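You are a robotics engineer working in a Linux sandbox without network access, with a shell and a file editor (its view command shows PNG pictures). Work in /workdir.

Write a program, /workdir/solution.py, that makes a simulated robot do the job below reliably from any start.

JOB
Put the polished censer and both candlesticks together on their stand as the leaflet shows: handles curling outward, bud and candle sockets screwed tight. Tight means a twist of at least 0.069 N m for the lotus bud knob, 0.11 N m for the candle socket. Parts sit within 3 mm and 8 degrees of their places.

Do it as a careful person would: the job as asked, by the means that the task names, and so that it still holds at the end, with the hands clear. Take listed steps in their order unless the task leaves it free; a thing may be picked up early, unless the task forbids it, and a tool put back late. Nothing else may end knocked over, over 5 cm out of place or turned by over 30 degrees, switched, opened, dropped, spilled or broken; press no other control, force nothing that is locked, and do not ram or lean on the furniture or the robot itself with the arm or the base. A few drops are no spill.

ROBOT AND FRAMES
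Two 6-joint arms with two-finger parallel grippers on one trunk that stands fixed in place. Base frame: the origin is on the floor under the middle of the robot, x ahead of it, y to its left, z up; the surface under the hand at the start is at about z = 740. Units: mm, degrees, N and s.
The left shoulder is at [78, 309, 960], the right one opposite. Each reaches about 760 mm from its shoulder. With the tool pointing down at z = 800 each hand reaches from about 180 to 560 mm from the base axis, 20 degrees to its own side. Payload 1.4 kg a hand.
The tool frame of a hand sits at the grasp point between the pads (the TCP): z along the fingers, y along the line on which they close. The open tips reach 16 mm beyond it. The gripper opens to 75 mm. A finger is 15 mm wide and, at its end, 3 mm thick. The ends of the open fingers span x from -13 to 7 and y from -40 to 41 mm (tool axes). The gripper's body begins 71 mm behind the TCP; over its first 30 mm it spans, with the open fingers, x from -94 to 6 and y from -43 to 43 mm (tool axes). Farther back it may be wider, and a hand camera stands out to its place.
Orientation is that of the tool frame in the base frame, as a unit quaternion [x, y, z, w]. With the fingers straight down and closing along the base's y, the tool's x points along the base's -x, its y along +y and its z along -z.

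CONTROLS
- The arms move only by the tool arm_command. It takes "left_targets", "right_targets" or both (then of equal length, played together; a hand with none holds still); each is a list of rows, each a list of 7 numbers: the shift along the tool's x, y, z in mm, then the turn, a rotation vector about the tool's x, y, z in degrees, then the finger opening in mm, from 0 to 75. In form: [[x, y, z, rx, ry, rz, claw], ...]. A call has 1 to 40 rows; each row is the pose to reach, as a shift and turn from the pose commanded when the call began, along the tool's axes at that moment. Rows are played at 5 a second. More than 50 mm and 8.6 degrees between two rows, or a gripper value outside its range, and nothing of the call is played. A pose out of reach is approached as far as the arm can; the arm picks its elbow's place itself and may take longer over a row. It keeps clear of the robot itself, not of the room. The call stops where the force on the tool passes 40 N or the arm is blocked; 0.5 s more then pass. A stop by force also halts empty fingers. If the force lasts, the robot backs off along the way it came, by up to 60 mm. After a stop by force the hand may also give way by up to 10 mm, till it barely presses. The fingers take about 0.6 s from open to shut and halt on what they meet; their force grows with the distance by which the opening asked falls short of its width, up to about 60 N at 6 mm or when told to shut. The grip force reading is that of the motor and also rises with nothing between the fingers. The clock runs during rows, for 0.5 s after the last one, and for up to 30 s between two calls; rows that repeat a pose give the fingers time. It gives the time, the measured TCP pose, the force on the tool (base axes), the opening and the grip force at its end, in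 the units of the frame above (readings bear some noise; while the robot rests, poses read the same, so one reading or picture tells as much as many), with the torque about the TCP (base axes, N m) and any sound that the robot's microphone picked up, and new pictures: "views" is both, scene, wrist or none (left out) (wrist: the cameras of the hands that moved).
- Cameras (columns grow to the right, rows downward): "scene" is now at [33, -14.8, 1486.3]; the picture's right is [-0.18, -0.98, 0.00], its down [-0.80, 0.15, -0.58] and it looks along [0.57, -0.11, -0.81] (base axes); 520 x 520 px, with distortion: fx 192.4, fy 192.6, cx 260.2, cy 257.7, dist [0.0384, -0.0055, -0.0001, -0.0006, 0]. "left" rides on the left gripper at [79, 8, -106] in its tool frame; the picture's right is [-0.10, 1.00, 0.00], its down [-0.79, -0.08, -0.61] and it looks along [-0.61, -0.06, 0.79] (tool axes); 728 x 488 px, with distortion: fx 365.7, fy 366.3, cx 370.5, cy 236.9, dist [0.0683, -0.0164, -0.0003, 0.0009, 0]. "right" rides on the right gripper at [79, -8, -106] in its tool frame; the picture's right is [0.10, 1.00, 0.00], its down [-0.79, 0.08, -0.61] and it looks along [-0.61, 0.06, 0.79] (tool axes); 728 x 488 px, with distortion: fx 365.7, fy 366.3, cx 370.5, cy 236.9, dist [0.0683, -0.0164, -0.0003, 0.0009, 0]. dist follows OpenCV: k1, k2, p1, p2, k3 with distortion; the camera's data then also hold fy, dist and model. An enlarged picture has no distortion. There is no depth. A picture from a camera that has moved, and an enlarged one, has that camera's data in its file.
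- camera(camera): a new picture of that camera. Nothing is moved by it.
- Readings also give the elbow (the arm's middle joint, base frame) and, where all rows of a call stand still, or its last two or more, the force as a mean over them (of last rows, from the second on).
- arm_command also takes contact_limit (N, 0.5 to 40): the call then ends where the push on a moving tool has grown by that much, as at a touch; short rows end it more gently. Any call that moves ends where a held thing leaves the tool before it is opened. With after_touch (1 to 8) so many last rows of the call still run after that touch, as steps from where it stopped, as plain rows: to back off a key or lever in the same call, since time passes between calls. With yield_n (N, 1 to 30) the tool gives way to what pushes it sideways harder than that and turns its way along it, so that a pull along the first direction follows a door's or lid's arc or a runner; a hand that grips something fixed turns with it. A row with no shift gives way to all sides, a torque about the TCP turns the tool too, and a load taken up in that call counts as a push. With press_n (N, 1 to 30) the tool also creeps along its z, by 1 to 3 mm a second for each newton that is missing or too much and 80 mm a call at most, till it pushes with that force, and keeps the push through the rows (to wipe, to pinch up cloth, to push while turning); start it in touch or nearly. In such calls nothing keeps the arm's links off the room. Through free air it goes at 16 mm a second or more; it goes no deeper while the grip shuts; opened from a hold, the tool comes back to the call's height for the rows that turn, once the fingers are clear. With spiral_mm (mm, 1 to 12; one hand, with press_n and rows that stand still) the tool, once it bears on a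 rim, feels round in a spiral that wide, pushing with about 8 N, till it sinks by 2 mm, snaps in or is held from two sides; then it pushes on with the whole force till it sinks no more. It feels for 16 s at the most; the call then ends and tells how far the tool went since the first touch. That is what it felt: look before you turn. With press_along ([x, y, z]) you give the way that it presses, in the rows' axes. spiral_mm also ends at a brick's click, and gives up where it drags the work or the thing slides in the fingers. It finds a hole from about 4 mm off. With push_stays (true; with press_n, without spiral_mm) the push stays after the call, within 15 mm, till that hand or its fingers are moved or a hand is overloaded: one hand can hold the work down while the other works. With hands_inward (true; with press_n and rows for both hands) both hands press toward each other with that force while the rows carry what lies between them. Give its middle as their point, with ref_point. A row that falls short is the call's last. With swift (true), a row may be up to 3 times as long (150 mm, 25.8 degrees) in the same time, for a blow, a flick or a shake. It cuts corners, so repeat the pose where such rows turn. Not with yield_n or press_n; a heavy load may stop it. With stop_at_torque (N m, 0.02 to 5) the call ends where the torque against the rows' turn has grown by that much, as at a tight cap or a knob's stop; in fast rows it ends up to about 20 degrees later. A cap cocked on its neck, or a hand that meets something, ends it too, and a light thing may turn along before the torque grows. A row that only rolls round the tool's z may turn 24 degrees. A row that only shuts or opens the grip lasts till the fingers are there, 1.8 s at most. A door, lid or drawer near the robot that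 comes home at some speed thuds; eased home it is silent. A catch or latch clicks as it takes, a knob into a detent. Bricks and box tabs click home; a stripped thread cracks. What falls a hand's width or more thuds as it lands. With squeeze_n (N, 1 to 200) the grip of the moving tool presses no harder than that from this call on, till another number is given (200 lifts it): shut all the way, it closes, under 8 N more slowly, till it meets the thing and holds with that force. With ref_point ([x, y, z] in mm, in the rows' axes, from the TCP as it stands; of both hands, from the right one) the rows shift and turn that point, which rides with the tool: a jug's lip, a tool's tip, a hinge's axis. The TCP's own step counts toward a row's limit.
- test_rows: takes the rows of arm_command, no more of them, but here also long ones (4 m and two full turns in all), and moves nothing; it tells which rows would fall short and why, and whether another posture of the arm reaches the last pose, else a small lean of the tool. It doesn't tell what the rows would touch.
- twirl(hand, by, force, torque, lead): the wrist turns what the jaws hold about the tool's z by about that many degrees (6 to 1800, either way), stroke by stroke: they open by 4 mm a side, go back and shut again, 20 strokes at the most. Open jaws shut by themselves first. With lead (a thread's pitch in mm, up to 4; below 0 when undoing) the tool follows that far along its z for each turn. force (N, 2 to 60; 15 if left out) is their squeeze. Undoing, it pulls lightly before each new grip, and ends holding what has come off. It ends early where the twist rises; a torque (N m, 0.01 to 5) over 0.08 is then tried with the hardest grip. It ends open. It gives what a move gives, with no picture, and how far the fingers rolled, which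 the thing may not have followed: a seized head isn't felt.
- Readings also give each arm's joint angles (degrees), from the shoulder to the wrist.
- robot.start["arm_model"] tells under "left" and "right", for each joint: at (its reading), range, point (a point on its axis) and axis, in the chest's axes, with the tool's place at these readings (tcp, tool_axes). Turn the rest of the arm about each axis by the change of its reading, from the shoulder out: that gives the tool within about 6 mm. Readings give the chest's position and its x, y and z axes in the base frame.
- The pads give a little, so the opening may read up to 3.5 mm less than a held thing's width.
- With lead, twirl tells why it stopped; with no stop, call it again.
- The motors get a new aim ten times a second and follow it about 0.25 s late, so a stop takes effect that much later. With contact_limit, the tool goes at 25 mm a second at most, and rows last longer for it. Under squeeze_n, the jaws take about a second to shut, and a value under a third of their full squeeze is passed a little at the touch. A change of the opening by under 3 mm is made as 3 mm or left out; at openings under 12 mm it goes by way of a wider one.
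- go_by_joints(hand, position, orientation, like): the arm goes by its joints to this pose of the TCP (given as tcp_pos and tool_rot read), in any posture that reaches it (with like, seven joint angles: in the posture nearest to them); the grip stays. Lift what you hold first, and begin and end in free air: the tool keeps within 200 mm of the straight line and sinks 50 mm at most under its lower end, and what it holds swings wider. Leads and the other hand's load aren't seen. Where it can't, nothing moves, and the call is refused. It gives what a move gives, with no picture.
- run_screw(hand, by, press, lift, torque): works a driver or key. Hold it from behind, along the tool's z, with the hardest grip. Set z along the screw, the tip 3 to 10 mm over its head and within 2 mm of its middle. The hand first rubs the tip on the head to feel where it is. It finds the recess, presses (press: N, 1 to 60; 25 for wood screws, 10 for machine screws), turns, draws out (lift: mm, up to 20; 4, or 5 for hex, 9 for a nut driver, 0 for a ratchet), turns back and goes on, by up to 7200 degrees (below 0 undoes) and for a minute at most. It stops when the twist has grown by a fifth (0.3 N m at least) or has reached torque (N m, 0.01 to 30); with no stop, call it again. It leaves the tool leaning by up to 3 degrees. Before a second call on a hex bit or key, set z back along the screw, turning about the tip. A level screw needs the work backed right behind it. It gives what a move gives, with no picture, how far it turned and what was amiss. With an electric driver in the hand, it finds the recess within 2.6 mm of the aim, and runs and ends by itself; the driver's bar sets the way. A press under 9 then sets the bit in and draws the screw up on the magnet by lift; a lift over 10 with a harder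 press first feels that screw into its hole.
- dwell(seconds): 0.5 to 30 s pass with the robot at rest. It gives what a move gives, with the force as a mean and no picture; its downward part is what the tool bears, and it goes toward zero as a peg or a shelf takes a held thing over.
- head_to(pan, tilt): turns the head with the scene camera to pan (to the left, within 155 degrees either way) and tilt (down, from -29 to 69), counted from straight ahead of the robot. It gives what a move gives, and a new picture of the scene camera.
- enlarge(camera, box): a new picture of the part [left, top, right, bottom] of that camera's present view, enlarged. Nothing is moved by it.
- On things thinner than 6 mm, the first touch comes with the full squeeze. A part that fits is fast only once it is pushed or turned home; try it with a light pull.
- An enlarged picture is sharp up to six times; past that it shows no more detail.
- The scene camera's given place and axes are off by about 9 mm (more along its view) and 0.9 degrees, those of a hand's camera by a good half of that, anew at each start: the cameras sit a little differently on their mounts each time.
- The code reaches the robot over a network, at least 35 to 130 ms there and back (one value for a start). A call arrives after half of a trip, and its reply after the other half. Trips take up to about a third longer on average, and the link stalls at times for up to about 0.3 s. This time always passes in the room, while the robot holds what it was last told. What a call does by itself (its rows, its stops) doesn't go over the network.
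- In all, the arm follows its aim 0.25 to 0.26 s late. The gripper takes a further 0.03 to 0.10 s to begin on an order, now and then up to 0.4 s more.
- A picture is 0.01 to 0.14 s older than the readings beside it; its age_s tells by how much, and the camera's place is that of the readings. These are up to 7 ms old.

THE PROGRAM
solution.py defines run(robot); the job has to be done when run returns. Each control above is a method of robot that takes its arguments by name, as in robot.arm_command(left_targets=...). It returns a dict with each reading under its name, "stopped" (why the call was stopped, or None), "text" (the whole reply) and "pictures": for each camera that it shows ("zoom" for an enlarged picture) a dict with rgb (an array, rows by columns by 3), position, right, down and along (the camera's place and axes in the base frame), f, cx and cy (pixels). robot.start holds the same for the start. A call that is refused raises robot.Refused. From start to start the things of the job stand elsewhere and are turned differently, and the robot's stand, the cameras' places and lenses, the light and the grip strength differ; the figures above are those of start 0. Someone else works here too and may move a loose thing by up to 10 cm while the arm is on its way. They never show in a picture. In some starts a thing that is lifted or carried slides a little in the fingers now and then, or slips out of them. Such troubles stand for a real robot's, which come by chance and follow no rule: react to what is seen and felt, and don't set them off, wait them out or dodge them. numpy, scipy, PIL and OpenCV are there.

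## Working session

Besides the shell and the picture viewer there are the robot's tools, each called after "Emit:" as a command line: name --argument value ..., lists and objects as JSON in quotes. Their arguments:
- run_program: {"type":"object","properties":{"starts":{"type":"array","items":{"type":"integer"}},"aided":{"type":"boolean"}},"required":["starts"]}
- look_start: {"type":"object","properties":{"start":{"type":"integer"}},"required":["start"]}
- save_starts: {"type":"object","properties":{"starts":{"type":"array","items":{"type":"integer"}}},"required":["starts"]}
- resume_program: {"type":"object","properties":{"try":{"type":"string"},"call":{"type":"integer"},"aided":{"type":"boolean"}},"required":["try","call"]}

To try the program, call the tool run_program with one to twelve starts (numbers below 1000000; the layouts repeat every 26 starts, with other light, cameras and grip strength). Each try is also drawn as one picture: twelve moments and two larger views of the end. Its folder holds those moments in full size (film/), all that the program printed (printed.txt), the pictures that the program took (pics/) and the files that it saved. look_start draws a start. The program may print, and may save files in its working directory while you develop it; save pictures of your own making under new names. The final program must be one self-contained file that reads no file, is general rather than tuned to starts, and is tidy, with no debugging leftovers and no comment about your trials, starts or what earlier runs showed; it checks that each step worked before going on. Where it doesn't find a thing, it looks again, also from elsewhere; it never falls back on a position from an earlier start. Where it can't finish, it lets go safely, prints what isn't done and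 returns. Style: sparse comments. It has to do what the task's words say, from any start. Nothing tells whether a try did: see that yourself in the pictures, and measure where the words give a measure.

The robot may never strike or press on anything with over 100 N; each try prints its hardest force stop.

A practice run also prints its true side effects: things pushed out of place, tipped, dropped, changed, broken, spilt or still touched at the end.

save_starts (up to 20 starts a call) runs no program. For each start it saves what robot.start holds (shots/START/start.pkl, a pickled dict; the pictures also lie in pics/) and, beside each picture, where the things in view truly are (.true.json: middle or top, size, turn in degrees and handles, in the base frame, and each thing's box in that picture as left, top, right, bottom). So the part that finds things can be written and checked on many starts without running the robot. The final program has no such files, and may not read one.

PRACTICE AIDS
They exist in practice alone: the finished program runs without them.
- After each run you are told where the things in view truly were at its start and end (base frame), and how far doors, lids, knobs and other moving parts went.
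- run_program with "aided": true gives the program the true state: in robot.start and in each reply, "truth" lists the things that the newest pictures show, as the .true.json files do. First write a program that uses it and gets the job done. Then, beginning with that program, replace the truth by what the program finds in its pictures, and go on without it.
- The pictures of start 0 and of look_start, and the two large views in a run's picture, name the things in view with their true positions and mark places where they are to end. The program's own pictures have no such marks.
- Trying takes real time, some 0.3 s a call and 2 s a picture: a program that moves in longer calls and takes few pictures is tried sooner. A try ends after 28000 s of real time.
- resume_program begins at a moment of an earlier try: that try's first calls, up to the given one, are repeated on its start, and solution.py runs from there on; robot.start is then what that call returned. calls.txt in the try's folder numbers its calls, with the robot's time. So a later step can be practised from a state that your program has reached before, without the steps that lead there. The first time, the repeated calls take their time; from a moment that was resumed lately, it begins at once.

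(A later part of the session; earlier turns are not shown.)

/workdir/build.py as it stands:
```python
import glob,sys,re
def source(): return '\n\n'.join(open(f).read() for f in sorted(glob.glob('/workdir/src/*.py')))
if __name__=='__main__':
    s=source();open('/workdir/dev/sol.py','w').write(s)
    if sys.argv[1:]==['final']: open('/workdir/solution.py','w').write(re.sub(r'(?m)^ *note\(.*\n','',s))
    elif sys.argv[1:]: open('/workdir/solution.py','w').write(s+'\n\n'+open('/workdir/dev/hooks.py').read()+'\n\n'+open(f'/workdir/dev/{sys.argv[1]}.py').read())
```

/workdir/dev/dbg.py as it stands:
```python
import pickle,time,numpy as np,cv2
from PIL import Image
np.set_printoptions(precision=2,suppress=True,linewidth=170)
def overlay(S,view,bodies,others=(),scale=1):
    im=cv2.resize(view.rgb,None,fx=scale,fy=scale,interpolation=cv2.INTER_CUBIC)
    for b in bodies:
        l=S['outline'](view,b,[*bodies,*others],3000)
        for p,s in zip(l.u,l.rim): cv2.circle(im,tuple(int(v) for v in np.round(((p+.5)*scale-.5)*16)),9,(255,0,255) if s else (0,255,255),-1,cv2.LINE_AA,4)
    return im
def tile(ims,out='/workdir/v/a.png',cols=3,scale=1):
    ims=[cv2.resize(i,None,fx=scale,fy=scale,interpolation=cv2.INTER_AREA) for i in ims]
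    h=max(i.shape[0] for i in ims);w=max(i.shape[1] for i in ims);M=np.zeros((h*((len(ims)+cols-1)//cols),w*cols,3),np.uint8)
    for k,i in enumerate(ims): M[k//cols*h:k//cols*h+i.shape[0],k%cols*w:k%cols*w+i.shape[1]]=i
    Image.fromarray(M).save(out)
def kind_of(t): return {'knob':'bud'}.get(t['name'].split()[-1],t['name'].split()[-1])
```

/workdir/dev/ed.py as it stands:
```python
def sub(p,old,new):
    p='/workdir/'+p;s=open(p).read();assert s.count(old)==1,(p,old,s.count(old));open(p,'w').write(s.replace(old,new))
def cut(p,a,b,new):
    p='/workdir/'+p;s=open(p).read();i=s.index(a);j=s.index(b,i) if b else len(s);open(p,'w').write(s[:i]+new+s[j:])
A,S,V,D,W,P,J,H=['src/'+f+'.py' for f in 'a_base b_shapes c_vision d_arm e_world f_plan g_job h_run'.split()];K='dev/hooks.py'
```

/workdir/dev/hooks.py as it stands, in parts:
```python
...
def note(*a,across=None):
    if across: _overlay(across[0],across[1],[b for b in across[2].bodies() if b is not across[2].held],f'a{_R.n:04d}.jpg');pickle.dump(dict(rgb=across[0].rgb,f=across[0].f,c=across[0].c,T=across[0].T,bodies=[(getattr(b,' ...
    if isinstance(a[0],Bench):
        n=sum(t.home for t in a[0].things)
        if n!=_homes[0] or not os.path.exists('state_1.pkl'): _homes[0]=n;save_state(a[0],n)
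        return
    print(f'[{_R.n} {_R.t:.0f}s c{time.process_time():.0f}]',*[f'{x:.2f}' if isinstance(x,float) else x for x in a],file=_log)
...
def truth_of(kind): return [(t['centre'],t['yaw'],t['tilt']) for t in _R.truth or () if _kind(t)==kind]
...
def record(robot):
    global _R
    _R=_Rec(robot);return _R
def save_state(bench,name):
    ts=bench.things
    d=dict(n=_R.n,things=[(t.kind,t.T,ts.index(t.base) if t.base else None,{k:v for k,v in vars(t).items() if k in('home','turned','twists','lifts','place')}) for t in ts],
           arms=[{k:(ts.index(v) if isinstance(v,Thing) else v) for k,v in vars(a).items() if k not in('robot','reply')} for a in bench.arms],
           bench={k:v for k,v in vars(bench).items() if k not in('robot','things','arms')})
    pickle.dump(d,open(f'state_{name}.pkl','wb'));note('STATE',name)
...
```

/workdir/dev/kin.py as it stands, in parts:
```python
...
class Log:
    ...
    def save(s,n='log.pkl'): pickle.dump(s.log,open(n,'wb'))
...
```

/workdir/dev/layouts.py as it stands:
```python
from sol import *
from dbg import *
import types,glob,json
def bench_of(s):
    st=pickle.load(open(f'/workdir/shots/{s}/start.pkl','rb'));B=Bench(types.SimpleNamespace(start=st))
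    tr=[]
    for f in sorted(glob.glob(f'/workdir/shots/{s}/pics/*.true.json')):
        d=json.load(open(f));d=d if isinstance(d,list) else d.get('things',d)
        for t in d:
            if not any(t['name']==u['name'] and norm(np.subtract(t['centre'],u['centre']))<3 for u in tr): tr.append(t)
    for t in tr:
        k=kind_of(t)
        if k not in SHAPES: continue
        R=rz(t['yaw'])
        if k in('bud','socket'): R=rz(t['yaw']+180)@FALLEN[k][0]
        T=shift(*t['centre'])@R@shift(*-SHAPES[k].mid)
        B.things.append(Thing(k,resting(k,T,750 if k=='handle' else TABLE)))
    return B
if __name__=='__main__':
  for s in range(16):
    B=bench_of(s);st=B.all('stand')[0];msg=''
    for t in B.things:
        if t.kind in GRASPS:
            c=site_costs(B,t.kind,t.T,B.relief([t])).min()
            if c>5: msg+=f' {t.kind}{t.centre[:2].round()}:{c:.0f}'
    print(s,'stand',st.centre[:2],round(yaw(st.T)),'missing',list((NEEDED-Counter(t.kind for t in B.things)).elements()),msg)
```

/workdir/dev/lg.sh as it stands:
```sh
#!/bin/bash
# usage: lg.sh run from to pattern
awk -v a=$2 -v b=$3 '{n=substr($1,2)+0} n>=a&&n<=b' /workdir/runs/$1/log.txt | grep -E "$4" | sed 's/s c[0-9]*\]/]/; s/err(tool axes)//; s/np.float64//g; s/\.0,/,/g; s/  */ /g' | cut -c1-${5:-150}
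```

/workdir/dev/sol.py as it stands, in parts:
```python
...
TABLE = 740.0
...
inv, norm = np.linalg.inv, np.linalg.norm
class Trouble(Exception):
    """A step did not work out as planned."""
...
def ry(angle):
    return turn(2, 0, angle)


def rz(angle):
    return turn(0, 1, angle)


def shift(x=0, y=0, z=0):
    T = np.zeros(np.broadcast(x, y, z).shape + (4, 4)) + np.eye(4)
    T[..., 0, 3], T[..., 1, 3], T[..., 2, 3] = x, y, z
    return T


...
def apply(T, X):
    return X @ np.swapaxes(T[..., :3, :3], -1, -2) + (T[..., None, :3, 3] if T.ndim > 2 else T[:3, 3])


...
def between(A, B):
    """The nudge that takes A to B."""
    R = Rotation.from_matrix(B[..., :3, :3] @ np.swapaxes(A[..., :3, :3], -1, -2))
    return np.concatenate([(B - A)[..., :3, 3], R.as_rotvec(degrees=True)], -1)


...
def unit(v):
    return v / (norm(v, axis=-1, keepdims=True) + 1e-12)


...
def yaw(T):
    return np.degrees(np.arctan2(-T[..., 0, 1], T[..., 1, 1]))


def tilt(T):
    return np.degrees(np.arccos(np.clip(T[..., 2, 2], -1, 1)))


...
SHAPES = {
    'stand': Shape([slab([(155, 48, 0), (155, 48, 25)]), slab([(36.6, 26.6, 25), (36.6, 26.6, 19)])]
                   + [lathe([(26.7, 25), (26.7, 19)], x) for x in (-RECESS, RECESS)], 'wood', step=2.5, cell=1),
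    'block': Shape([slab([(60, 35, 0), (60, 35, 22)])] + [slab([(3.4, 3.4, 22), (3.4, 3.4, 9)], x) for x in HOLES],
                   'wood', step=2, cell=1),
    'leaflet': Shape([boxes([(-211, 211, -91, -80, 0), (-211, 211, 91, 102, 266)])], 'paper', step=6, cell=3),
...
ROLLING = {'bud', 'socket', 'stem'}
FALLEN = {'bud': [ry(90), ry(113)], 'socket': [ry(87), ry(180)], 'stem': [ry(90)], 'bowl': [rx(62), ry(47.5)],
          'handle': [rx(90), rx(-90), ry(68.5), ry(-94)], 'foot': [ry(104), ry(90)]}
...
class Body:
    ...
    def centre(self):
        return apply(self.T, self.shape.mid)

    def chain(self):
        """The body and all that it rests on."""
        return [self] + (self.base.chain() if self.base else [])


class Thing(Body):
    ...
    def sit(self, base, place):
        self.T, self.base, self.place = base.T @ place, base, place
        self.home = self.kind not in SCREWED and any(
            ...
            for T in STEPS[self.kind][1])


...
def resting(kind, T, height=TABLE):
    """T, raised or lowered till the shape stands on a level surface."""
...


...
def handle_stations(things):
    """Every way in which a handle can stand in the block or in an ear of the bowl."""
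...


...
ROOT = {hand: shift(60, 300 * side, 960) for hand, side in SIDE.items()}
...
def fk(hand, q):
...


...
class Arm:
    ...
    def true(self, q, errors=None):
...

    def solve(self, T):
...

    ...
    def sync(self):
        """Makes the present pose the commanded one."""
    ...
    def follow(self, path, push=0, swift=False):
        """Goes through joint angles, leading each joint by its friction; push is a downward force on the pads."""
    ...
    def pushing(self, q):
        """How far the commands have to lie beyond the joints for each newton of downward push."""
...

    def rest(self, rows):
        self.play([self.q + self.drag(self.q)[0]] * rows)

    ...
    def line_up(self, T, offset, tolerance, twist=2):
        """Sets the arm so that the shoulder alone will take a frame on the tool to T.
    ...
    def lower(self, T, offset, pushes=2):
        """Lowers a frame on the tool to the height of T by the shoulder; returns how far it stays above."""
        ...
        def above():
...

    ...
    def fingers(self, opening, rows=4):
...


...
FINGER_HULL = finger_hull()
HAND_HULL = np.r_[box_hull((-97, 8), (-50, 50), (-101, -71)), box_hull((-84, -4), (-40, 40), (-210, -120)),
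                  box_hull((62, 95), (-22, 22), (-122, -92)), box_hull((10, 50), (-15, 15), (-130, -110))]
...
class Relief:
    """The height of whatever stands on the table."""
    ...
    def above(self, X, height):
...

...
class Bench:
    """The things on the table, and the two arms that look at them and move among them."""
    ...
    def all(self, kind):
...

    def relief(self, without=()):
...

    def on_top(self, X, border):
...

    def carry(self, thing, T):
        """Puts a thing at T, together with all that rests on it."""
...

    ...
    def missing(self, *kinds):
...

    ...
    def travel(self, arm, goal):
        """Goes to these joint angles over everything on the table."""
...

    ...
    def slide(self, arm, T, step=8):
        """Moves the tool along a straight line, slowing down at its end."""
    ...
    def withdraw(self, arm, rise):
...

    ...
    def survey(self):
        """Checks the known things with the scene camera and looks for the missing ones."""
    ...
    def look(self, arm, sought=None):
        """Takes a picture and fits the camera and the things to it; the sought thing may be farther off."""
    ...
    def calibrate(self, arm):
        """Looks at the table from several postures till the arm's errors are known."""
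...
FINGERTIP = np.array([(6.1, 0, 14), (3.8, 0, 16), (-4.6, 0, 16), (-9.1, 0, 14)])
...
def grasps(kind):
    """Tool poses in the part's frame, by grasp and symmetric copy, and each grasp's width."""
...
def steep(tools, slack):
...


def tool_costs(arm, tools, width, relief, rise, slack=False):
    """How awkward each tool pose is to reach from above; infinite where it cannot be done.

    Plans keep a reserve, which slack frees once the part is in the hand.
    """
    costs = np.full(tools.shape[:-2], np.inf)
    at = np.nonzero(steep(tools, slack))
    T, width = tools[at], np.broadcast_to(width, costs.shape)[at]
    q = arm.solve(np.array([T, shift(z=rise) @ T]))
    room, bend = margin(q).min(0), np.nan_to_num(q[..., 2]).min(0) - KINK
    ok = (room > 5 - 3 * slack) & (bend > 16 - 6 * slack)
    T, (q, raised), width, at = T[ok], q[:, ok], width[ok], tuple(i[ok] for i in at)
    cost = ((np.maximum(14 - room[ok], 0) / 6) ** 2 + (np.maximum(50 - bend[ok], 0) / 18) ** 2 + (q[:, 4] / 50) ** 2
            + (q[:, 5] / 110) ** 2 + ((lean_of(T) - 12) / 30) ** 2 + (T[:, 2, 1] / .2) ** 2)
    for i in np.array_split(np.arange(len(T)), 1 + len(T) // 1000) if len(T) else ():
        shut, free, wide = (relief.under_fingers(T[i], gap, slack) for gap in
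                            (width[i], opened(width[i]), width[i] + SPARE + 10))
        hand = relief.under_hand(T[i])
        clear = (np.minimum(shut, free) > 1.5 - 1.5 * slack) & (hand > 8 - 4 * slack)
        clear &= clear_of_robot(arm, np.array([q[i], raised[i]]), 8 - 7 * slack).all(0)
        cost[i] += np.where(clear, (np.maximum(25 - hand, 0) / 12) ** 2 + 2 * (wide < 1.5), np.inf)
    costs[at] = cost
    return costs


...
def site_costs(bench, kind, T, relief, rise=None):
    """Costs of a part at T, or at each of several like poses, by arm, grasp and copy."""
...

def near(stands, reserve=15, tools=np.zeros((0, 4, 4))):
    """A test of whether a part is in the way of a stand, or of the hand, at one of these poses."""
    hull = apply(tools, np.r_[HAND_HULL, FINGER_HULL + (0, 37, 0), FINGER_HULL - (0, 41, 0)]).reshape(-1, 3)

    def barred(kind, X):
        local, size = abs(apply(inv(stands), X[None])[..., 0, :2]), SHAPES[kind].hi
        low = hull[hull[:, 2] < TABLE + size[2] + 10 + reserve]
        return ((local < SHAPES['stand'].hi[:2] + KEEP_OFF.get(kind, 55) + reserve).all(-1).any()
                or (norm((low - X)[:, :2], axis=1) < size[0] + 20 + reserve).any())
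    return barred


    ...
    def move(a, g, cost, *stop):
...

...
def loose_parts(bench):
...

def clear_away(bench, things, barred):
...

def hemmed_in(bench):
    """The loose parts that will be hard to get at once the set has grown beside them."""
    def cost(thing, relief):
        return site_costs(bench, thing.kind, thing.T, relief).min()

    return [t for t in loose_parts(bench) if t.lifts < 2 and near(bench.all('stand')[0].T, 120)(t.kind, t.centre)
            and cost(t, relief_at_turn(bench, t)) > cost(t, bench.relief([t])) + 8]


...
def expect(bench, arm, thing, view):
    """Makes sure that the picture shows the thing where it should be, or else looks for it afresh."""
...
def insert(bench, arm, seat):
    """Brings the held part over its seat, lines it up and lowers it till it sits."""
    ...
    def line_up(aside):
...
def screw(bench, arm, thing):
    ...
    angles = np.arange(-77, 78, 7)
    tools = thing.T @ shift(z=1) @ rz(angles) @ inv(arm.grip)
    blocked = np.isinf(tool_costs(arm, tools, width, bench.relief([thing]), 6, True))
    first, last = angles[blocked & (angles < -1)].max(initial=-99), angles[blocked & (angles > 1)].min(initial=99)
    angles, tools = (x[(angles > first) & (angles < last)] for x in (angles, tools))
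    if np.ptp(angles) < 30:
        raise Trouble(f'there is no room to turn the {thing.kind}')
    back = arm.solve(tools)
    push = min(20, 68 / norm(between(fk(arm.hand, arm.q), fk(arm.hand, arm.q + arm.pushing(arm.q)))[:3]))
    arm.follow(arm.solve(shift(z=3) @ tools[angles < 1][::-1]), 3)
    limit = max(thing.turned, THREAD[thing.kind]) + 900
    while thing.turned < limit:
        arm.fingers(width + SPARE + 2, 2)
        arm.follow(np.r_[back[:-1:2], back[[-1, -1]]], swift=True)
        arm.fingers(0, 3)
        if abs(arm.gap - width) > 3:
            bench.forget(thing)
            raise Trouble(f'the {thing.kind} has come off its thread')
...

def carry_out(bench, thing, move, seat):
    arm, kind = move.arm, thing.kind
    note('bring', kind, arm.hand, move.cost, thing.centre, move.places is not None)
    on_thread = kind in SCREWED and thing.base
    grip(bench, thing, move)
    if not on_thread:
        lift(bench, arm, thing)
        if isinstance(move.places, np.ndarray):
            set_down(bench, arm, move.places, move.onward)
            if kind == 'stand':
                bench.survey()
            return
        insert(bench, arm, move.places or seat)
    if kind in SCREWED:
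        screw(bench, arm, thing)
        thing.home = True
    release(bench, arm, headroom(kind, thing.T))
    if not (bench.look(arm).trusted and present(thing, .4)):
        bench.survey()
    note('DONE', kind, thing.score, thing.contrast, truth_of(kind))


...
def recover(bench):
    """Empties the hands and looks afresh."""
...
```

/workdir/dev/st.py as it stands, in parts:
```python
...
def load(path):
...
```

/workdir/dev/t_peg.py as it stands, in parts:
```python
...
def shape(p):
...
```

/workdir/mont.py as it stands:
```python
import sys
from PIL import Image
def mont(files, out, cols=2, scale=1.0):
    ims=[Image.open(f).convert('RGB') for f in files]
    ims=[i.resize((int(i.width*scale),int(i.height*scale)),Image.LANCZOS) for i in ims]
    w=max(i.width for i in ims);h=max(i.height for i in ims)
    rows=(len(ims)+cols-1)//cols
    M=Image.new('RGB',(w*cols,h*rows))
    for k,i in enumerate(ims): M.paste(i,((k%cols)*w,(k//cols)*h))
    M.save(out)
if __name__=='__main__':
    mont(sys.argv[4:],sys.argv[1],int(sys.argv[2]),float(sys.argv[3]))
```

```bash
cd /workdir; cat dev/t_7.py; ls shots/7 shots/7/pics 2>/dev/null; python - <<'E'
import json,glob
for f in glob.glob('/workdir/shots/7/pics/*scene*.true.json'):
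    d=json.load(open(f))
    for t in (d if isinstance(d,list) else d.get('things',d)): print({k:v for k,v in t.items() if k in('name','centre','yaw','tilt','size')})
E
ls runs | grep start7
```

```text
from layouts import *
B=bench_of(7)
for t in B.things: print(t.kind,t.centre.round(),round(float(yaw(t.T))),[round(norm(t.centre-ROOT[h][:3,3])) for h in SIDE],[round(norm((t.centre-ROOT[h][:3,3])[:2])) for h in SIDE],site_costs(B,t.kind,t.T,B.relief([t])).min().round(1) if t.kind in GRASPS else '')
shots/7:
pics
start.pkl

shots/7/pics:
000_left.json
000_left.png
000_left.true.json
000_right.json
000_right.png
000_right.true.json
000_scene.json
000_scene.png
000_scene.true.json
{'name': 'altar stand', 'centre': [458.0, -95.0, 752.0], 'size': [310.0, 96.0, 25.0], 'yaw': -135.0, 'tilt': 0}
{'name': 'censer plinth', 'centre': [394.0, -9.0, 751.0], 'size': [72.0, 52.0, 22.0], 'yaw': 130.0, 'tilt': 0}
{'name': 'censer bowl', 'centre': [333.0, -380.0, 774.0], 'size': [112.0, 74.0, 69.0], 'yaw': -179.0, 'tilt': 0}
{'name': 'censer lid', 'centre': [497.0, -232.0, 758.0], 'size': [56.0, 56.0, 37.0], 'yaw': 121.0, 'tilt': 0}
{'name': 'censer handle', 'centre': [802.0, 107.0, 779.0], 'size': [32.0, 7.0, 58.0], 'yaw': -49.0, 'tilt': 0}
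{'name': 'candlestick foot', 'centre': [585.0, 106.0, 794.0], 'size': [52.0, 52.0, 109.0], 'yaw': 178.0, 'tilt': 0}
{'name': 'candlestick stem', 'centre': [704.0, 284.0, 767.0], 'size': [24.0, 24.0, 55.0], 'yaw': -14.0, 'tilt': 0}
{'name': 'wax dish', 'centre': [669.0, 156.0, 746.0], 'size': [56.0, 56.0, 13.0], 'yaw': -146.0, 'tilt': 0}
{'name': 'censer handle', 'centre': [759.0, 70.0, 779.0], 'size': [32.0, 7.0, 58.0], 'yaw': -49.0, 'tilt': 0}
{'name': 'candlestick foot', 'centre': [230.0, -472.0, 794.0], 'size': [52.0, 52.0, 109.0], 'yaw': 65.0, 'tilt': 0}
{'name': 'candlestick stem', 'centre': [309.0, -50.0, 767.0], 'size': [24.0, 24.0, 55.0], 'yaw': -35.0, 'tilt': 0}
{'name': 'wax dish', 'centre': [637.0, -144.0, 746.0], 'size': [56.0, 56.0, 13.0], 'yaw': -66.0, 'tilt': 0}
{'name': 'lotus bud knob', 'centre': [481.0, 118.0, 750.0], 'size': [21.0, 21.0, 31.0], 'yaw': -84.0, 'tilt': 90}
{'name': 'candle socket', 'centre': [751.0, -54.0, 751.0], 'size': [24.0, 24.0, 30.0], 'yaw': -129.0, 'tilt': 87}
{'name': 'candle socket', 'centre': [293.0, -138.0, 751.0], 'size': [24.0, 24.0, 30.0], 'yaw': -161.0, 'tilt': 87}
{'name': 'censer leaflet', 'centre': [640.0, -380.0, 873.0], 'size': [420.0, 193.0, 265.0], 'yaw': -135.0, 'tilt': 0}
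016_start7
053_start7
```

```bash
cd /workdir; cat dev/layouts.py; cd dev; OPENBLAS_NUM_THREADS=1 python t_7.py; ls ../runs/053_start7 | head -30; cat ../runs/053_start7/printed.txt
```

```text
from sol import *
from dbg import *
import types,glob,json
def bench_of(s):
    st=pickle.load(open(f'/workdir/shots/{s}/start.pkl','rb'));B=Bench(types.SimpleNamespace(start=st))
    tr=[]
    for f in sorted(glob.glob(f'/workdir/shots/{s}/pics/*.true.json')):
        d=json.load(open(f));d=d if isinstance(d,list) else d.get('things',d)
        for t in d:
            if not any(t['name']==u['name'] and norm(np.subtract(t['centre'],u['centre']))<3 for u in tr): tr.append(t)
    for t in tr:
        k=kind_of(t)
        if k not in SHAPES: continue
        R=rz(t['yaw'])
        if k in('bud','socket'): R=rz(t['yaw']+180)@FALLEN[k][0]
        T=shift(*t['centre'])@R@shift(*-SHAPES[k].mid)
        B.things.append(Thing(k,resting(k,T,750 if k=='handle' else TABLE)))
    return B
if __name__=='__main__':
  for s in range(16):
    B=bench_of(s);st=B.all('stand')[0];msg=''
    for t in B.things:
        if t.kind in GRASPS:
            c=site_costs(B,t.kind,t.T,B.relief([t])).min()
            if c>5: msg+=f' {t.kind}{t.centre[:2].round()}:{c:.0f}'
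    print(s,'stand',st.centre[:2],round(yaw(st.T)),'missing',list((NEEDED-Counter(t.kind for t in B.things)).elements()),msg)
stand [458. -95. 752.] -135 [598, 493] [561, 448] 0.4
plinth [394.  -9. 751.] 130 [501, 490] [455, 443] 0.0
bowl [ 333. -380.  774.] -179 [756, 340] [733, 284] 0.0
lid [ 497. -232.  758.] 121 [717, 486] [688, 442] 0.0
handle [802. 107. 779.] -49 [788, 865] [767, 846] inf
foot [585. 106. 794.] 178 [584, 684] [560, 664] 0.4
stem [704. 284. 768.] -14 [672, 890] [644, 869] 1.4
dish [669. 156. 746.] -146 [661, 790] [626, 761] 1.1
handle [759.  70. 779.] -49 [758, 811] [736, 791] inf
foot [ 230. -472.  794.] 65 [808, 293] [790, 242] 0.0
stem [309. -50. 768.] -35 [471, 402] [430, 353] 0.0
dish [ 637. -144.  746.] -66 [759, 635] [728, 598] 1.1
bud [481. 118. 751.] 96 [504, 629] [459, 593] 0.1
socket [751. -54. 752.] 51 [804, 762] [776, 733] inf
socket [ 293. -138.  752.] 19 [538, 352] [496, 284] 0.0
leaflet [ 640. -380.  873.] -135 [898, 592] [894, 585] 
picscat: ../runs/053_start7/printed.txt: No such file or directory
```

Emit:
look_start --start 7

```text
time: 0.0
left_tcp_pos: [286.0, 424.8, 959.1]
left_tool_rot: [-0.004, 1.0, 0.003, -0.006]
left_force: [0.9, 0.7, -0.4]
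left_torque: [0.04, 0.02, 0.0]
left_finger_gap: 75.0
left_grasp_force: 0.1
left_joint angles: [-24.5, 6.2, 0.0, 102.9, 71.4, 90.6, -24.0]
left_elbow: [104.1, 320.1, 1222.1]
right_tcp_pos: [314.7, -237.2, 961.1]
right_tool_rot: [-0.003, 1.0, 0.005, 0.0]
right_force: [-0.3, -0.1, 0.1]
right_torque: [0.03, 0.0, -0.01]
right_finger_gap: 75.0
right_grasp_force: 0.1
right_joint angles: [11.6, 7.3, 0.0, 101.2, 71.5, 89.4, 11.3]
right_elbow: [112.1, -289.1, 1222.1]
chest position: [0.1, -0.1, 960.0]
chest axes: [[1.0, 0.0, 0.0], [0.0, 1.0, 0.0], [0.0, 0.0, 1.0]]
head pan, tilt: [-18.1, 62.9]
pictures: runs/060_start7/pics/000_scene.png, runs/060_start7/pics/000_right.png, runs/060_start7/pics/000_left.png
```

View /workdir/runs/060_start7/pics/000_scene.png

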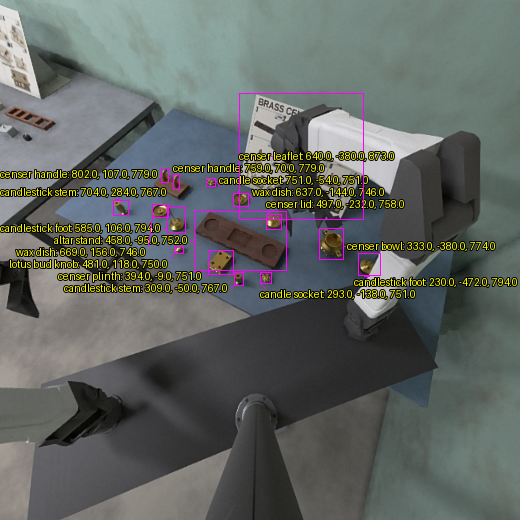

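```bash
cd /workdir/dev; cat > t_7b.py <<'E'
from layouts import *
import sol,time
sol.note=lambda *a,**k:None
B=bench_of(7)
hs=B.all('handle');c=(hs[0].T[:3,3]+hs[1].T[:3,3])/2
blk=Thing('block',shift(c[0],c[1],TABLE)@rz(41));B.things.append(blk)
for h in hs:
    s=min(handle_stations([blk]),key=lambda s:abs(s.pose-h.T).sum());h.sit(blk,s.T)
B.things=[t for t in B.things if t.kind in('block','handle','stand','leaflet')]
T0=blk.T
for d in 0,25,35,45,60,80:
    row=[]
    for a in -20,0,10,18,26:
        B.carry(blk,shift(*d*unit((ROOT['left']-T0)[:2,3]))@T0@rz(a))
        r=[]
        for sb in 0,2:
            B.setbacks=sb
            r+=[round(float(site_costs(B,'handle',h.T,B.relief([h]))[:,grasps('handle')[1]<7].min()),0) for h in hs]
        row.append(r)
    print(d,row)
s=Thing('socket',resting('socket',shift(751,-54)@rz(51)@FALLEN['socket'][0]@shift(*-SHAPES['socket'].mid)))
T0=s.T;B.things=[s];B.setbacks=0
for d in 40,60,80,100,120:
    print(d,[round(float(site_costs(B,'socket',shift(*d*rz(w)[:2,0])@T0,B.relief([s])).min()),1) for w in (170,200,231)])
E
OPENBLAS_NUM_THREADS=1 python t_7b.py
```

```text
0 [[inf, inf, inf, inf], [inf, inf, inf, inf], [inf, inf, inf, inf], [inf, inf, inf, inf], [inf, inf, inf, inf]]
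25 [[inf, inf, inf, inf], [inf, inf, inf, inf], [inf, inf, inf, 22.0], [inf, inf, inf, 22.0], [inf, inf, 23.0, 22.0]]
35 [[inf, inf, inf, inf], [inf, inf, inf, 23.0], [inf, 6.0, inf, 6.0], [inf, 5.0, 23.0, 5.0], [inf, 5.0, 22.0, 5.0]]
45 [[inf, inf, inf, inf], [inf, 6.0, inf, 6.0], [inf, 4.0, 24.0, 4.0], [inf, 3.0, 21.0, 4.0], [4.0, 3.0, 5.0, 4.0]]
60 [[inf, inf, inf, inf], [inf, 4.0, inf, 4.0], [inf, 3.0, 21.0, 3.0], [4.0, 3.0, 4.0, 3.0], [3.0, 2.0, 3.0, 3.0]]
80 [[inf, inf, inf, 23.0], [inf, 3.0, 22.0, 3.0], [3.0, 2.0, 3.0, 3.0], [3.0, 2.0, 3.0, 2.0], [2.0, 2.0, 2.0, 2.0]]
40 [inf, inf, inf]
60 [inf, inf, inf]
80 [5.3, 4.6, inf]
100 [3.1, 2.2, 5.2]
120 [1.7, 1.5, 3.3]
```

```bash
cd /workdir; cp -r src dev/src_before_drag; python - <<'E'
import sys;sys.path.insert(0,'/workdir/dev')
from ed import *
sub(P,"""    at = np.nonzero(steep(tools, slack))
    T, width = tools[at], np.broadcast_to(width, costs.shape)[at]""","""    at = np.nonzero(steep(tools, slack) | (width == 0))
    T, width = tools[at], np.broadcast_to(width, costs.shape)[at]""")
sub(P,"""def near(stands, reserve=15, tools=np.zeros((0, 4, 4))):
    \"\"\"A test of whether a part is in the way of a stand, or of the hand, at one of these poses.\"\"\"
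    hull = apply(tools, np.r_[HAND_HULL, FINGER_HULL + (0, 37, 0), FINGER_HULL - (0, 41, 0)]).reshape(-1, 3)
""","""def near(stands, reserve=15, tools=np.zeros((0, 4, 4)), track=np.zeros((0, 3))):
    \"\"\"A test of whether a part is in the way of a stand, or of the hand, at one of these poses, or on a track.\"\"\"
    hull = apply(tools, np.r_[HAND_HULL, FINGER_HULL + (0, 37, 0), FINGER_HULL - (0, 41, 0)]).reshape(-1, 3)
    hull = np.r_[hull, track]
""")
sub(P,"""def hemmed_in(bench):""",'''Drag = namedtuple('Drag', 'arm spot tool step')


def fingertip_holds(bench, thing):
    """The easiest ways to set the shut fingertips on a thing's top: cost, arm, spot and the tool's pose from that spot."""
    if thing.kind == 'block':
        spots = apply(thing.T, np.array([(x, y, 22) for x in (-44, 0, 44) for y in (-22, 0, 22)]))
    else:
        X = apply(thing.T, thing.shape.skin)
        spots = [np.r_[thing.centre[:2], X[norm((X - thing.centre)[:, :2], axis=1) < 5, 2].max(initial=TABLE)]]
    relief, holds = bench.relief([thing, *loose_parts(bench)]), []
    for arm, spot in product(bench.arms, spots):
        x, y = spot[:2] - ROOT[arm.hand][:2, 3]
        turns = np.array([rz(np.degrees(np.arctan2(y, x)) + heading) @ ry(180 - lean) @ rz(roll) for heading, lean, roll
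                          in product(range(-30, 31, 10), range(0, 76, 5), (-90, 0, 90))])
        tips = apply(turns, FINGERTIP[1:3])
        tools = shift(*-np.where(abs(turns[:, 2, :1]) < .1, tips.mean(1), tips[np.arange(len(tips)), tips[..., 2].argmin(1)]).T) @ turns
        costs = tool_costs(arm, shift(*spot) @ tools, 0, relief, 15, True) + norm((spot - thing.centre)[:2]) / 10
        holds += [(costs[i], arm, spot, tools[i]) for i in np.argsort(costs)[:4] if costs[i] < np.inf]
    return sorted(holds, key=lambda hold: hold[0])[:12]


def best_drag(bench, thing, rate):
    """A straight drag that takes a thing to a pose with a good rating, or a move that clears the way for it."""
    group, loose = [t for t in bench.things if thing in t.chain()], [t for t in loose_parts(bench) if t is not thing]
    cluttered, fixed = bench.relief(group), bench.relief(group + loose)
    # What can roll is dragged along its axis.
    rolls = thing.kind in ROLLING and 30 < tilt(thing.T) < 150
    ways = unit(thing.T[:3, 2] * [[1, 1, 0], [-1, -1, 0]]) if rolls else rz(np.arange(0, 360, 15))[:, :3, 0]
    steps = np.concatenate([far * ways for far in range(20, 161, 20)])
    paths = shift(*np.multiply.outer(np.linspace(0, 1, 7), steps).transpose(2, 0, 1))
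    tracks, options = apply(paths[1:] @ thing.T, thing.shape.rough), []
    costs = rate(paths[-1] @ thing.T) + norm(steps, axis=1) / 40
    costs += np.where(fixed.above(tracks, fixed.fine).min(0) > -3, 5 * (cluttered.above(tracks, cluttered.coarse).min(0) < -3), np.inf)
    costs += [0 if bench.on_top(X, 15) else np.inf for X in tracks[-1]]
    best = np.argsort(costs)[:30]
    for cost, arm, spot, tool in fingertip_holds(bench, thing):
        tools = paths[:, best] @ shift(*spot) @ tool
        total = cost + costs[best] + np.minimum(tool_costs(arm, tools, 0, cluttered, 15, True),
                                                tool_costs(arm, tools, 0, fixed, 15, True) + 5).max(0)
        i = total.argmin()
        options.append((total[i], Drag(arm, spot, tool, steps[best[i]]), tools[:, i], tracks[:, best[i]].reshape(-1, 3)))
    cost, *plan = min(options, key=lambda option: option[0], default=[np.inf])
    if np.isinf(cost):
        raise Trouble(f'the {thing.kind} cannot be dragged')
    drag, tools, track = plan
    blocking = [t for t, relief in ((t, Relief([t])) for t in loose) if relief.above(track, relief.coarse) < -3
                or np.isinf(tool_costs(drag.arm, tools, 0, relief, 15, True)).any()]
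    note('drag plan', thing.kind, cost, drag.arm.hand, drag.spot, drag.step, drag.arm.solve(tools[0]).round(), [t.kind for t in blocking])
    if blocking:
        return clear_away(bench, blocking, near(bench.all('stand')[0].T, tools=tools, track=track))
    return thing, drag, None


def reach_costs(bench, thing, poses):
    """How hard it is to take a loose part, or the handles from their block, were it to lie at these poses."""
    parts = [t for t in bench.things if t.base is thing] if thing.kind == 'block' else [thing]
    relief, costs = bench.relief([thing, *parts, *loose_parts(bench)]), np.zeros(len(poses))
    for part in parts:
        there = poses @ inv(thing.T) @ part.T
        far = np.min([norm(there[:, :2, 3] - root[:2, 3], axis=1) for root in ROOT.values()], 0)
        take = site_costs(bench, part.kind, there, relief)[..., (grasps(part.kind)[1] < 7) | (part.kind != 'handle'), :]
        costs += np.minimum(take.min((1, 2, 3)), 20 + far / 10)
    return costs


def hemmed_in(bench):''')
sub(J,"""def carry_out(bench, thing, move, seat):
    arm, kind = move.arm, thing.kind
""",'''def drag(bench, thing, move):
    """Presses the shut fingertips on a thing and takes it along."""
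    arm, spot = move.arm, apply(inv(thing.T), move.spot)

    def touch(height):
        return shift(*apply(thing.T, spot) + (0, 0, height)) @ move.tool

    arm.opening = 0
    bench.travel(arm, arm.solve(touch(15)))
    expect(bench, arm, thing, bench.look(arm, thing))
    bench.slide(arm, touch(6))
    bench.look(arm)
    arm.line_up(touch(0), np.eye(4), 1, 3)
    arm.lower(touch(-1), np.eye(4), 1)
    note('touch', between(touch(0), arm.tool), truth_of(thing.kind))
    start, push = touch(0), arm.most_push(4)
    arm.follow(np.array([arm.q] * 3), np.linspace(.4, 1, 3) * push)
    note('pressed', push, between(touch(0), arm.tool))
    steps = np.linspace(0, move.step, int(norm(move.step) / 4))
    arm.follow(arm.solve(shift(*steps.T) @ start), push)
    note('dragged', between(start, arm.tool))
    arm.follow(np.array([arm.q] * 3), np.array([2, 1, 0]) * push / 3)
    note(bench.look(arm).trusted, truth_of(thing.kind))
    bench.withdraw(arm, 40)
    bench.carry(thing, shift(*move.step) @ thing.T)
    arm.fingers(40)
    bench.survey()


def carry_out(bench, thing, move, seat):
    if isinstance(move, Drag):
        return drag(bench, thing, move)
    arm, kind = move.arm, thing.kind
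''')
sub(J,"""    push = min(20, 68 / norm(between(fk(arm.hand, arm.q), fk(arm.hand, arm.q + arm.pushing(arm.q)))[:3]))
""","""    push = arm.most_push(20)
""")
sub(D,"""    def rest(self, rows):""",'''    def most_push(self, wanted):
        """As much of a downward push as the robot allows: it bounds how far a command may lie from the tool."""
        return min(wanted, 68 / norm(between(fk(self.hand, self.q), fk(self.hand, self.q + self.pushing(self.q)))[:3]))

    def rest(self, rows):''')
E
python build.py; cd dev; cat > t_7c.py <<'E'
from layouts import *
import sol,time
np.set_printoptions(precision=1,suppress=True)
sol.note=lambda *a,**k:print(*a)
B=bench_of(7);B.top=np.array([(150,-600),(900,-600),(900,600),(150,600)],np.float32)
hs=B.all('handle');c=(hs[0].T[:3,3]+hs[1].T[:3,3])/2
blk=Thing('block',shift(c[0],c[1],TABLE)@rz(41));B.things.append(blk)
for h in hs:
    s=min(handle_stations([blk]),key=lambda s:abs(s.pose-h.T).sum());h.sit(blk,s.T)
for t in [blk,max(B.all('socket'),key=lambda t:t.centre[0])]:
  for k in range(6):
    if reach_costs(B,t,t.T[None])[0]<20: break
    t0=time.time()
    th,m,_=best_drag(B,t,lambda P:reach_costs(B,t,P))
    if isinstance(m,Drag): B.carry(th,shift(*m.step)@th.T)
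    else: th.T=m.places[0]
    print(th.kind,th.centre,time.time()-t0,reach_costs(B,t,t.T[None]))
E
OPENBLAS_NUM_THREADS=1 python t_7c.py
```

```text
drag plan block 28.896119974400648 left [726.3  83.7 762. ] [-103.9  -60.     0. ] [-18.  76.  44.   4.  -0.   0.] ['foot', 'bud']
foot [540.  210.  794.2] 12.225634336471558 [188.6]
drag plan block 27.745419329880608 left [726.3  83.7 762. ] [-103.9  -60.     0. ] [-18.  76.  44.   4.  -0.   0.] ['bud']
bud [450.  150.  755.8] 6.005922317504883 [188.6]
drag plan block 23.896119974400648 left [726.3  83.7 762. ] [-103.9  -60.     0. ] [-18.  76.  44.   4.  -0.   0.] []
block [670.  36. 751.] 0.8001034259796143 [6.1]
drag plan socket 57.32476607722041 right [751.  -54.  762.6] [-100.7 -124.3    0. ] [18. 88. 26. 17.  6. 95.] ['dish']
dish [ 450.  -330.   746.5] 3.184774398803711 [92.1]
drag plan socket 52.3247660772204 right [751.  -54.  762.6] [-100.7 -124.3    0. ] [18. 88. 26. 17.  6. 95.] []
socket [ 650.3 -178.3  751.7] 0.24861764907836914 [4.6]
```

```bash
cd /workdir; cp dev/x9.py dev/x9_flat.py; cat > dev/x9.py <<'E'
def run(robot):
    robot=record(robot)
    B=Bench(robot)
    for arm in B.arms: arm.sync()
    B.survey()
    for arm in B.arms: B.calibrate(arm)
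    save_state(B,'cal')
    for kind in 'socket','block':
        for k in range(5):
            t=max(B.all(kind),key=lambda t:t.centre[0])
            note('REACH',kind,t.centre,yaw(t.T),reach_costs(B,t,t.T[None]))
            if reach_costs(B,t,t.T[None])[0]<20: break
            try:
                plan=best_drag(B,t,lambda P:reach_costs(B,t,P))
                if isinstance(plan[1],Drag): save_state(B,f'{kind}{k}')
                carry_out(B,*plan)
            except Trouble as e:
                note('TROUBLE',e);recover(B)
    save_state(B,'end')
E
python build.py x9
```

```text
(no output)
```

Emit:
run_program --starts '[7]' --aided true

```text
start 7: the program ran to its end; ended at 241 s after 173 calls; force stops 0; side effects: none; picture: runs/061_start7/film.png
truly, at the start (base frame, mm): altar stand middle [458.0, -95.0, 752.0], turned -135.0 degrees; censer plinth middle [394.0, -9.0, 751.0], turned 130.0 degrees; censer bowl middle [333.0, -380.0, 774.0], turned -179.0 degrees; censer lid middle [497.0, -232.0, 758.0], turned 121.0 degrees; censer handle middle [802.0, 107.0, 779.0], turned -49.0 degrees; candlestick foot middle [585.0, 106.0, 794.0], turned 178.0 degrees; candlestick stem middle [704.0, 284.0, 767.0], turned -14.0 degrees; wax dish middle [669.0, 156.0, 746.0], turned -146.0 degrees; censer handle middle [759.0, 70.0, 779.0], turned -49.0 degrees; candlestick foot middle [230.0, -472.0, 794.0], turned 65.0 degrees; candlestick stem middle [309.0, -50.0, 767.0], turned -35.0 degrees; wax dish middle [637.0, -144.0, 746.0], turned -66.0 degrees; lotus bud knob middle [481.0, 118.0, 750.0], turned -84.0 degrees; candle socket middle [751.0, -54.0, 751.0], turned -129.0 degrees; candle socket middle [293.0, -138.0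, 751.0], turned -161.0 degrees; censer leaflet middle [640.0, -380.0, 873.0], turned -135.0 degrees
truly, at the end (base frame, mm): altar stand middle [458.0, -95.0, 752.0], turned -135.0 degrees; censer plinth middle [394.0, -9.0, 751.0], turned 130.0 degrees; censer bowl middle [333.0, -380.0, 774.0], turned -179.0 degrees; censer lid middle [497.0, -232.0, 758.0], turned 121.0 degrees; censer handle middle [802.0, 107.0, 779.0], turned -49.0 degrees; candlestick foot middle [270.0, -273.0, 794.0], turned 118.0 degrees; candlestick stem middle [704.0, 284.0, 767.0], turned -14.0 degrees; wax dish middle [669.0, 156.0, 746.0], turned -146.0 degrees; censer handle middle [759.0, 70.0, 779.0], turned -49.0 degrees; candlestick foot middle [230.0, -472.0, 794.0], turned 65.0 degrees; candlestick stem middle [309.0, -50.0, 767.0], turned -35.0 degrees; wax dish middle [637.0, -144.0, 746.0], turned -66.0 degrees; lotus bud knob middle [443.0, 85.0, 755.0], turned 153.0 degrees; candle socket middle [717.0, -80.0, 751.0], turned -66.0 degrees; candle socket middle [293.0, -138.0, 751.0], turned -161.0 degrees
```

```bash
cd /workdir; dev/lg.sh 061_start7 0 700 "REACH|TROUBLE|bring|drag|touch|pressed|True \[|False \[|survey|TEXT" 230; ls runs/061_start7/*.jpg | xargs -n1 basename | tr '\n' ' '
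```

```text
[15 12] survey gone [] new ['bloc', 'stan', 'hand', 'hand', 'sock', 'stem', 'dish', 'dish', 'foot', 'lid', 'bud', 'plin', 'bowl', 'stem', 'sock', 'foot'] missing ['leaflet']
[43 59] REACH socket [752.22 -50.96 751.7 ] 51.85 [92.3]
[43 59] drag plan socket 42.41 right [752.22 -50.96 762.6 ] [-49.41 -62.91 0. ] [ 21. 80. 41. 5. -9. -95.] []
[51 72] touch [ 1.08 0.56 0.67 0.41 -0.18 0.38] [([754, -56, 751.0], -48, 88), ([293, -138, 751.0], -161, 87)]
[52 73] pressed 4 [ 0.47 0.37 -0.66 0.4 0.06 0.33]
[53 78] dragged [-60.26 -57.4 -18.27 -0.17 3.17 1.33]
[55 79] True [([741, -74, 755.0], -106, 0), ([293, -138, 751.0], -161, 87)]
[68 92] survey gone [('socket', (0.01), (0.0))] new ['sock'] missing ['leaflet']
[68 92] REACH socket [743.01 -70.46 755. ] -0.23 [92.05]
[68 92] drag plan socket 32.78 right [743.01 -70.46 754. ] [-51.96 -30. 0. ] [ 20. 78. 42. 10. -9. -96.] []
[82 118] touch [ 8.39 2.29 14.83 1.34 -3.03 0.14] [([744, -73, 757.0], -105, 13), ([293, -138, 751.0], -161, 87)]
[83 119] pressed 4 [ 7.72 2. 14.77 1.34 -2.84 0.06]
[84 122] dragged [-58.89 -26.57 -11.4 -0.13 1.65 1.4 ]
[86 124] True [([717, -80, 751.0], -66, 88), ([293, -138, 751.0], -161, 87)]
[99 137] survey gone [('socket', (0.04), (-0.09))] new ['sock'] missing ['leaflet']
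[99 137] REACH socket [718.38 -76.06 751.7 ] -156.01 [5.23]
[99 137] REACH block [777.77 100.11 751. ] 41.24 [189.12]
[99 137] drag plan block 37.23 left [730.18 87.64 762. ] [-160. 0. 0.] [-18. 84. 28. 14. 0. -1.] ['dish', 'foot', 'bud']
[99 137] bring foot left 8.86 [588.7 111.31 794.25] True
[117 177] REACH block [778.91 99.33 751. ] 41.20 [189.36]
[117 177] drag plan block 33.27 left [731.31 86.89 762. ] [-154.55 41.41 0. ] [-18. 85. 27. 15. -0. -1.] ['dish', 'bud']
[117 177] bring bud left 12.51 [483.17 123.58 750.7 ] True
[138 216] REACH block [778.95 99.62 751. ] 41.31 [189.35]
[138 216] drag plan block 32.17 left [731.38 87.1 762. ] [-154.55 41.41 0. ] [-18. 85. 27. 15. -0. -1.] ['dish']
[138 216] TROUBLE nothing can be cleared away
[151 227] survey gone [] new [] missing ['leaflet']
[151 227] REACH block [777.81 99.71 751. ] 40.96 [189.12]
[151 227] drag plan block 31.18 left [730.16 87.48 762. ] [-154.55 41.41 0. ] [-18. 84. 30. 14. -0. -1.] ['dish']
[151 227] TROUBLE nothing can be cleared away
[162 233] survey gone [] new [] missing ['leaflet']
[162 233] REACH block [777.7 99.69 751. ] 40.98 [189.1]
[162 233] drag plan block 31.12 left [730.05 87.45 762. ] [-154.55 41.41 0. ] [-18. 83. 30. 13. -0. -1.] ['dish']
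[162 233] TROUBLE nothing can be cleared away
[173 240] survey gone [] new [] missing ['leaflet']
o0019.jpg o0022.jpg o0025.jpg o0028.jpg o0034.jpg o0037.jpg o0040.jpg o0043.jpg o0046.jpg o0048.jpg o0055.jpg o0071.jpg o0073.jpg o0086.jpg o0102.jpg o0104.jpg o0106.jpg o0109.jpg o0112.jpg o0120.jpg o0122.jpg o0125.jpg o0128.jpg o0131.jpg s0015.jpg s0068.jpg s0099.jpg s0151.jpg s0162.jpg s0173.jpg 
```

```bash
cd /workdir; R=runs/061_start7; python - <<'E'
from PIL import Image
im=Image.open('/workdir/runs/061_start7/s0015.jpg');print(im.size);im.resize((1300,int(1300*im.size[1]/im.size[0]))).save('/workdir/v/a.png')
E
python mont.py v/m.png 2 0.8 $R/o0046.jpg $R/o0048.jpg $R/o0055.jpg $R/o0086.jpg
```

```text
(1958, 920)
```

View /workdir/v/m.png

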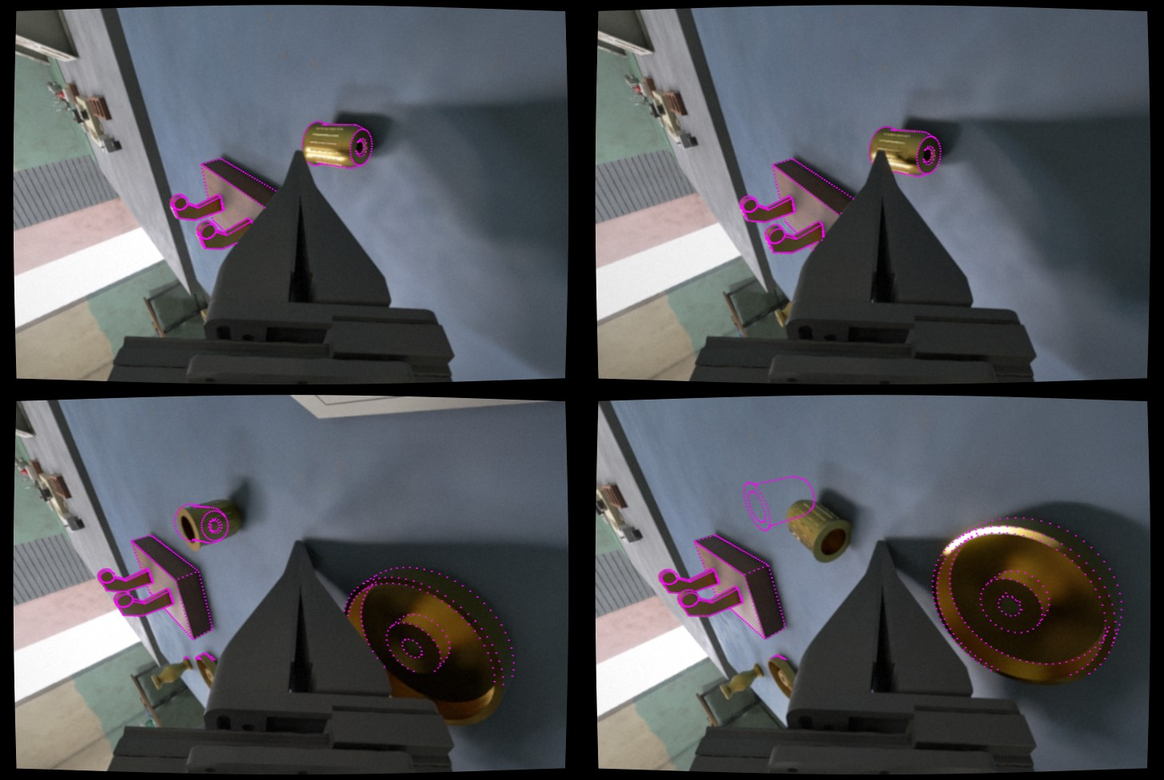

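View /workdir/v/a.png

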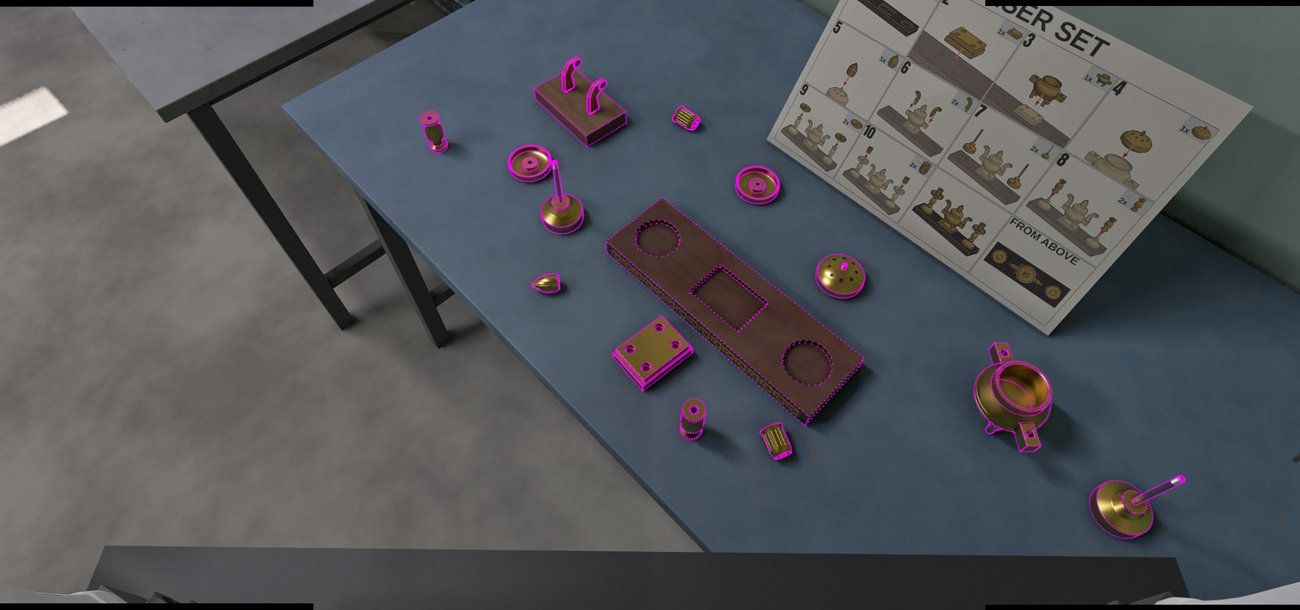

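```bash
cd /workdir; grep -l "missing \['leaflet'\|missing.*leaflet" runs/*/log.txt; for f in $(grep -l "missing.*leaflet" runs/*/log.txt); do echo $f $(grep -c "missing.*leaflet" $f) $(grep -c "survey gone" $f); done; cat dev/t_leaf.py; cat dev/replay.py; ls runs/061_start7/pics | head -40 | tr '\n' ' '
```

```text
runs/061_start7/log.txt
runs/061_start7/log.txt 6 6
import sol
from sol import *
from dbg import *
M=pickle.load(open('mosaics.pkl','rb'));ims=[]
j=sol.judge
def judge(v,t,o,b):
    a=t.centre,yaw(t.T);j(v,t,o,b)
    if t.kind=='block': 
        print(a,t.centre,yaw(t.T),t.score,t.rating)
        u=v.project(t.centre).astype(int);ims.append(overlay(globals(),v,[t])[max(0,u[1]-110):u[1]+110,u[0]-140:u[0]+140])
    return t
sol.judge=judge
for s in 9,10,14:
    m,truth=M[s];print(s)
    v=View(m);T=find(v,[])
tile(ims,cols=4)
from st import *
import json,glob
from PIL import Image
def pic(f):
    d=json.load(open(f[:-4]+'.json'));d['rgb']=np.array(Image.open(f).convert('RGB'));return d
class R:
    def __init__(s,files): s.files=list(files)
    def head_to(s,**k): return dict(pictures=dict(scene=pic(s.files.pop(0))))
    def enlarge(s,**k): return dict(pictures=dict(zoom=pic(s.files.pop(0))))
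def survey(B,run,k):
    """replays the k-th survey of a run"""
    fs=sorted(glob.glob(f'/workdir/runs/{run}/pics/*.png'),key=lambda f:int(f.split('/')[-1].split('_')[0]))
    i=[i for i,f in enumerate(fs) if 'scene' in f][1:][k]
    B.robot=R(fs[i:]);B.park=lambda *a:None
    return B.survey()
000_left.json 000_left.png 000_right.json 000_right.png 000_scene.json 000_scene.png 008_scene.json 008_scene.png 009_zoom.json 009_zoom.png 010_zoom.json 010_zoom.png 011_zoom.json 011_zoom.png 012_zoom.json 012_zoom.png 013_zoom.json 013_zoom.png 014_zoom.json 014_zoom.png 015_zoom.json 015_zoom.png 016_zoom.json 016_zoom.png 020_zoom.json 020_zoom.png 021_left.json 021_left.png 024_left.json 024_left.png 028_left.json 028_left.png 032_left.json 032_left.png 039_zoom.json 039_zoom.png 040_right.json 040_right.png 044_right.json 044_right.png 
```

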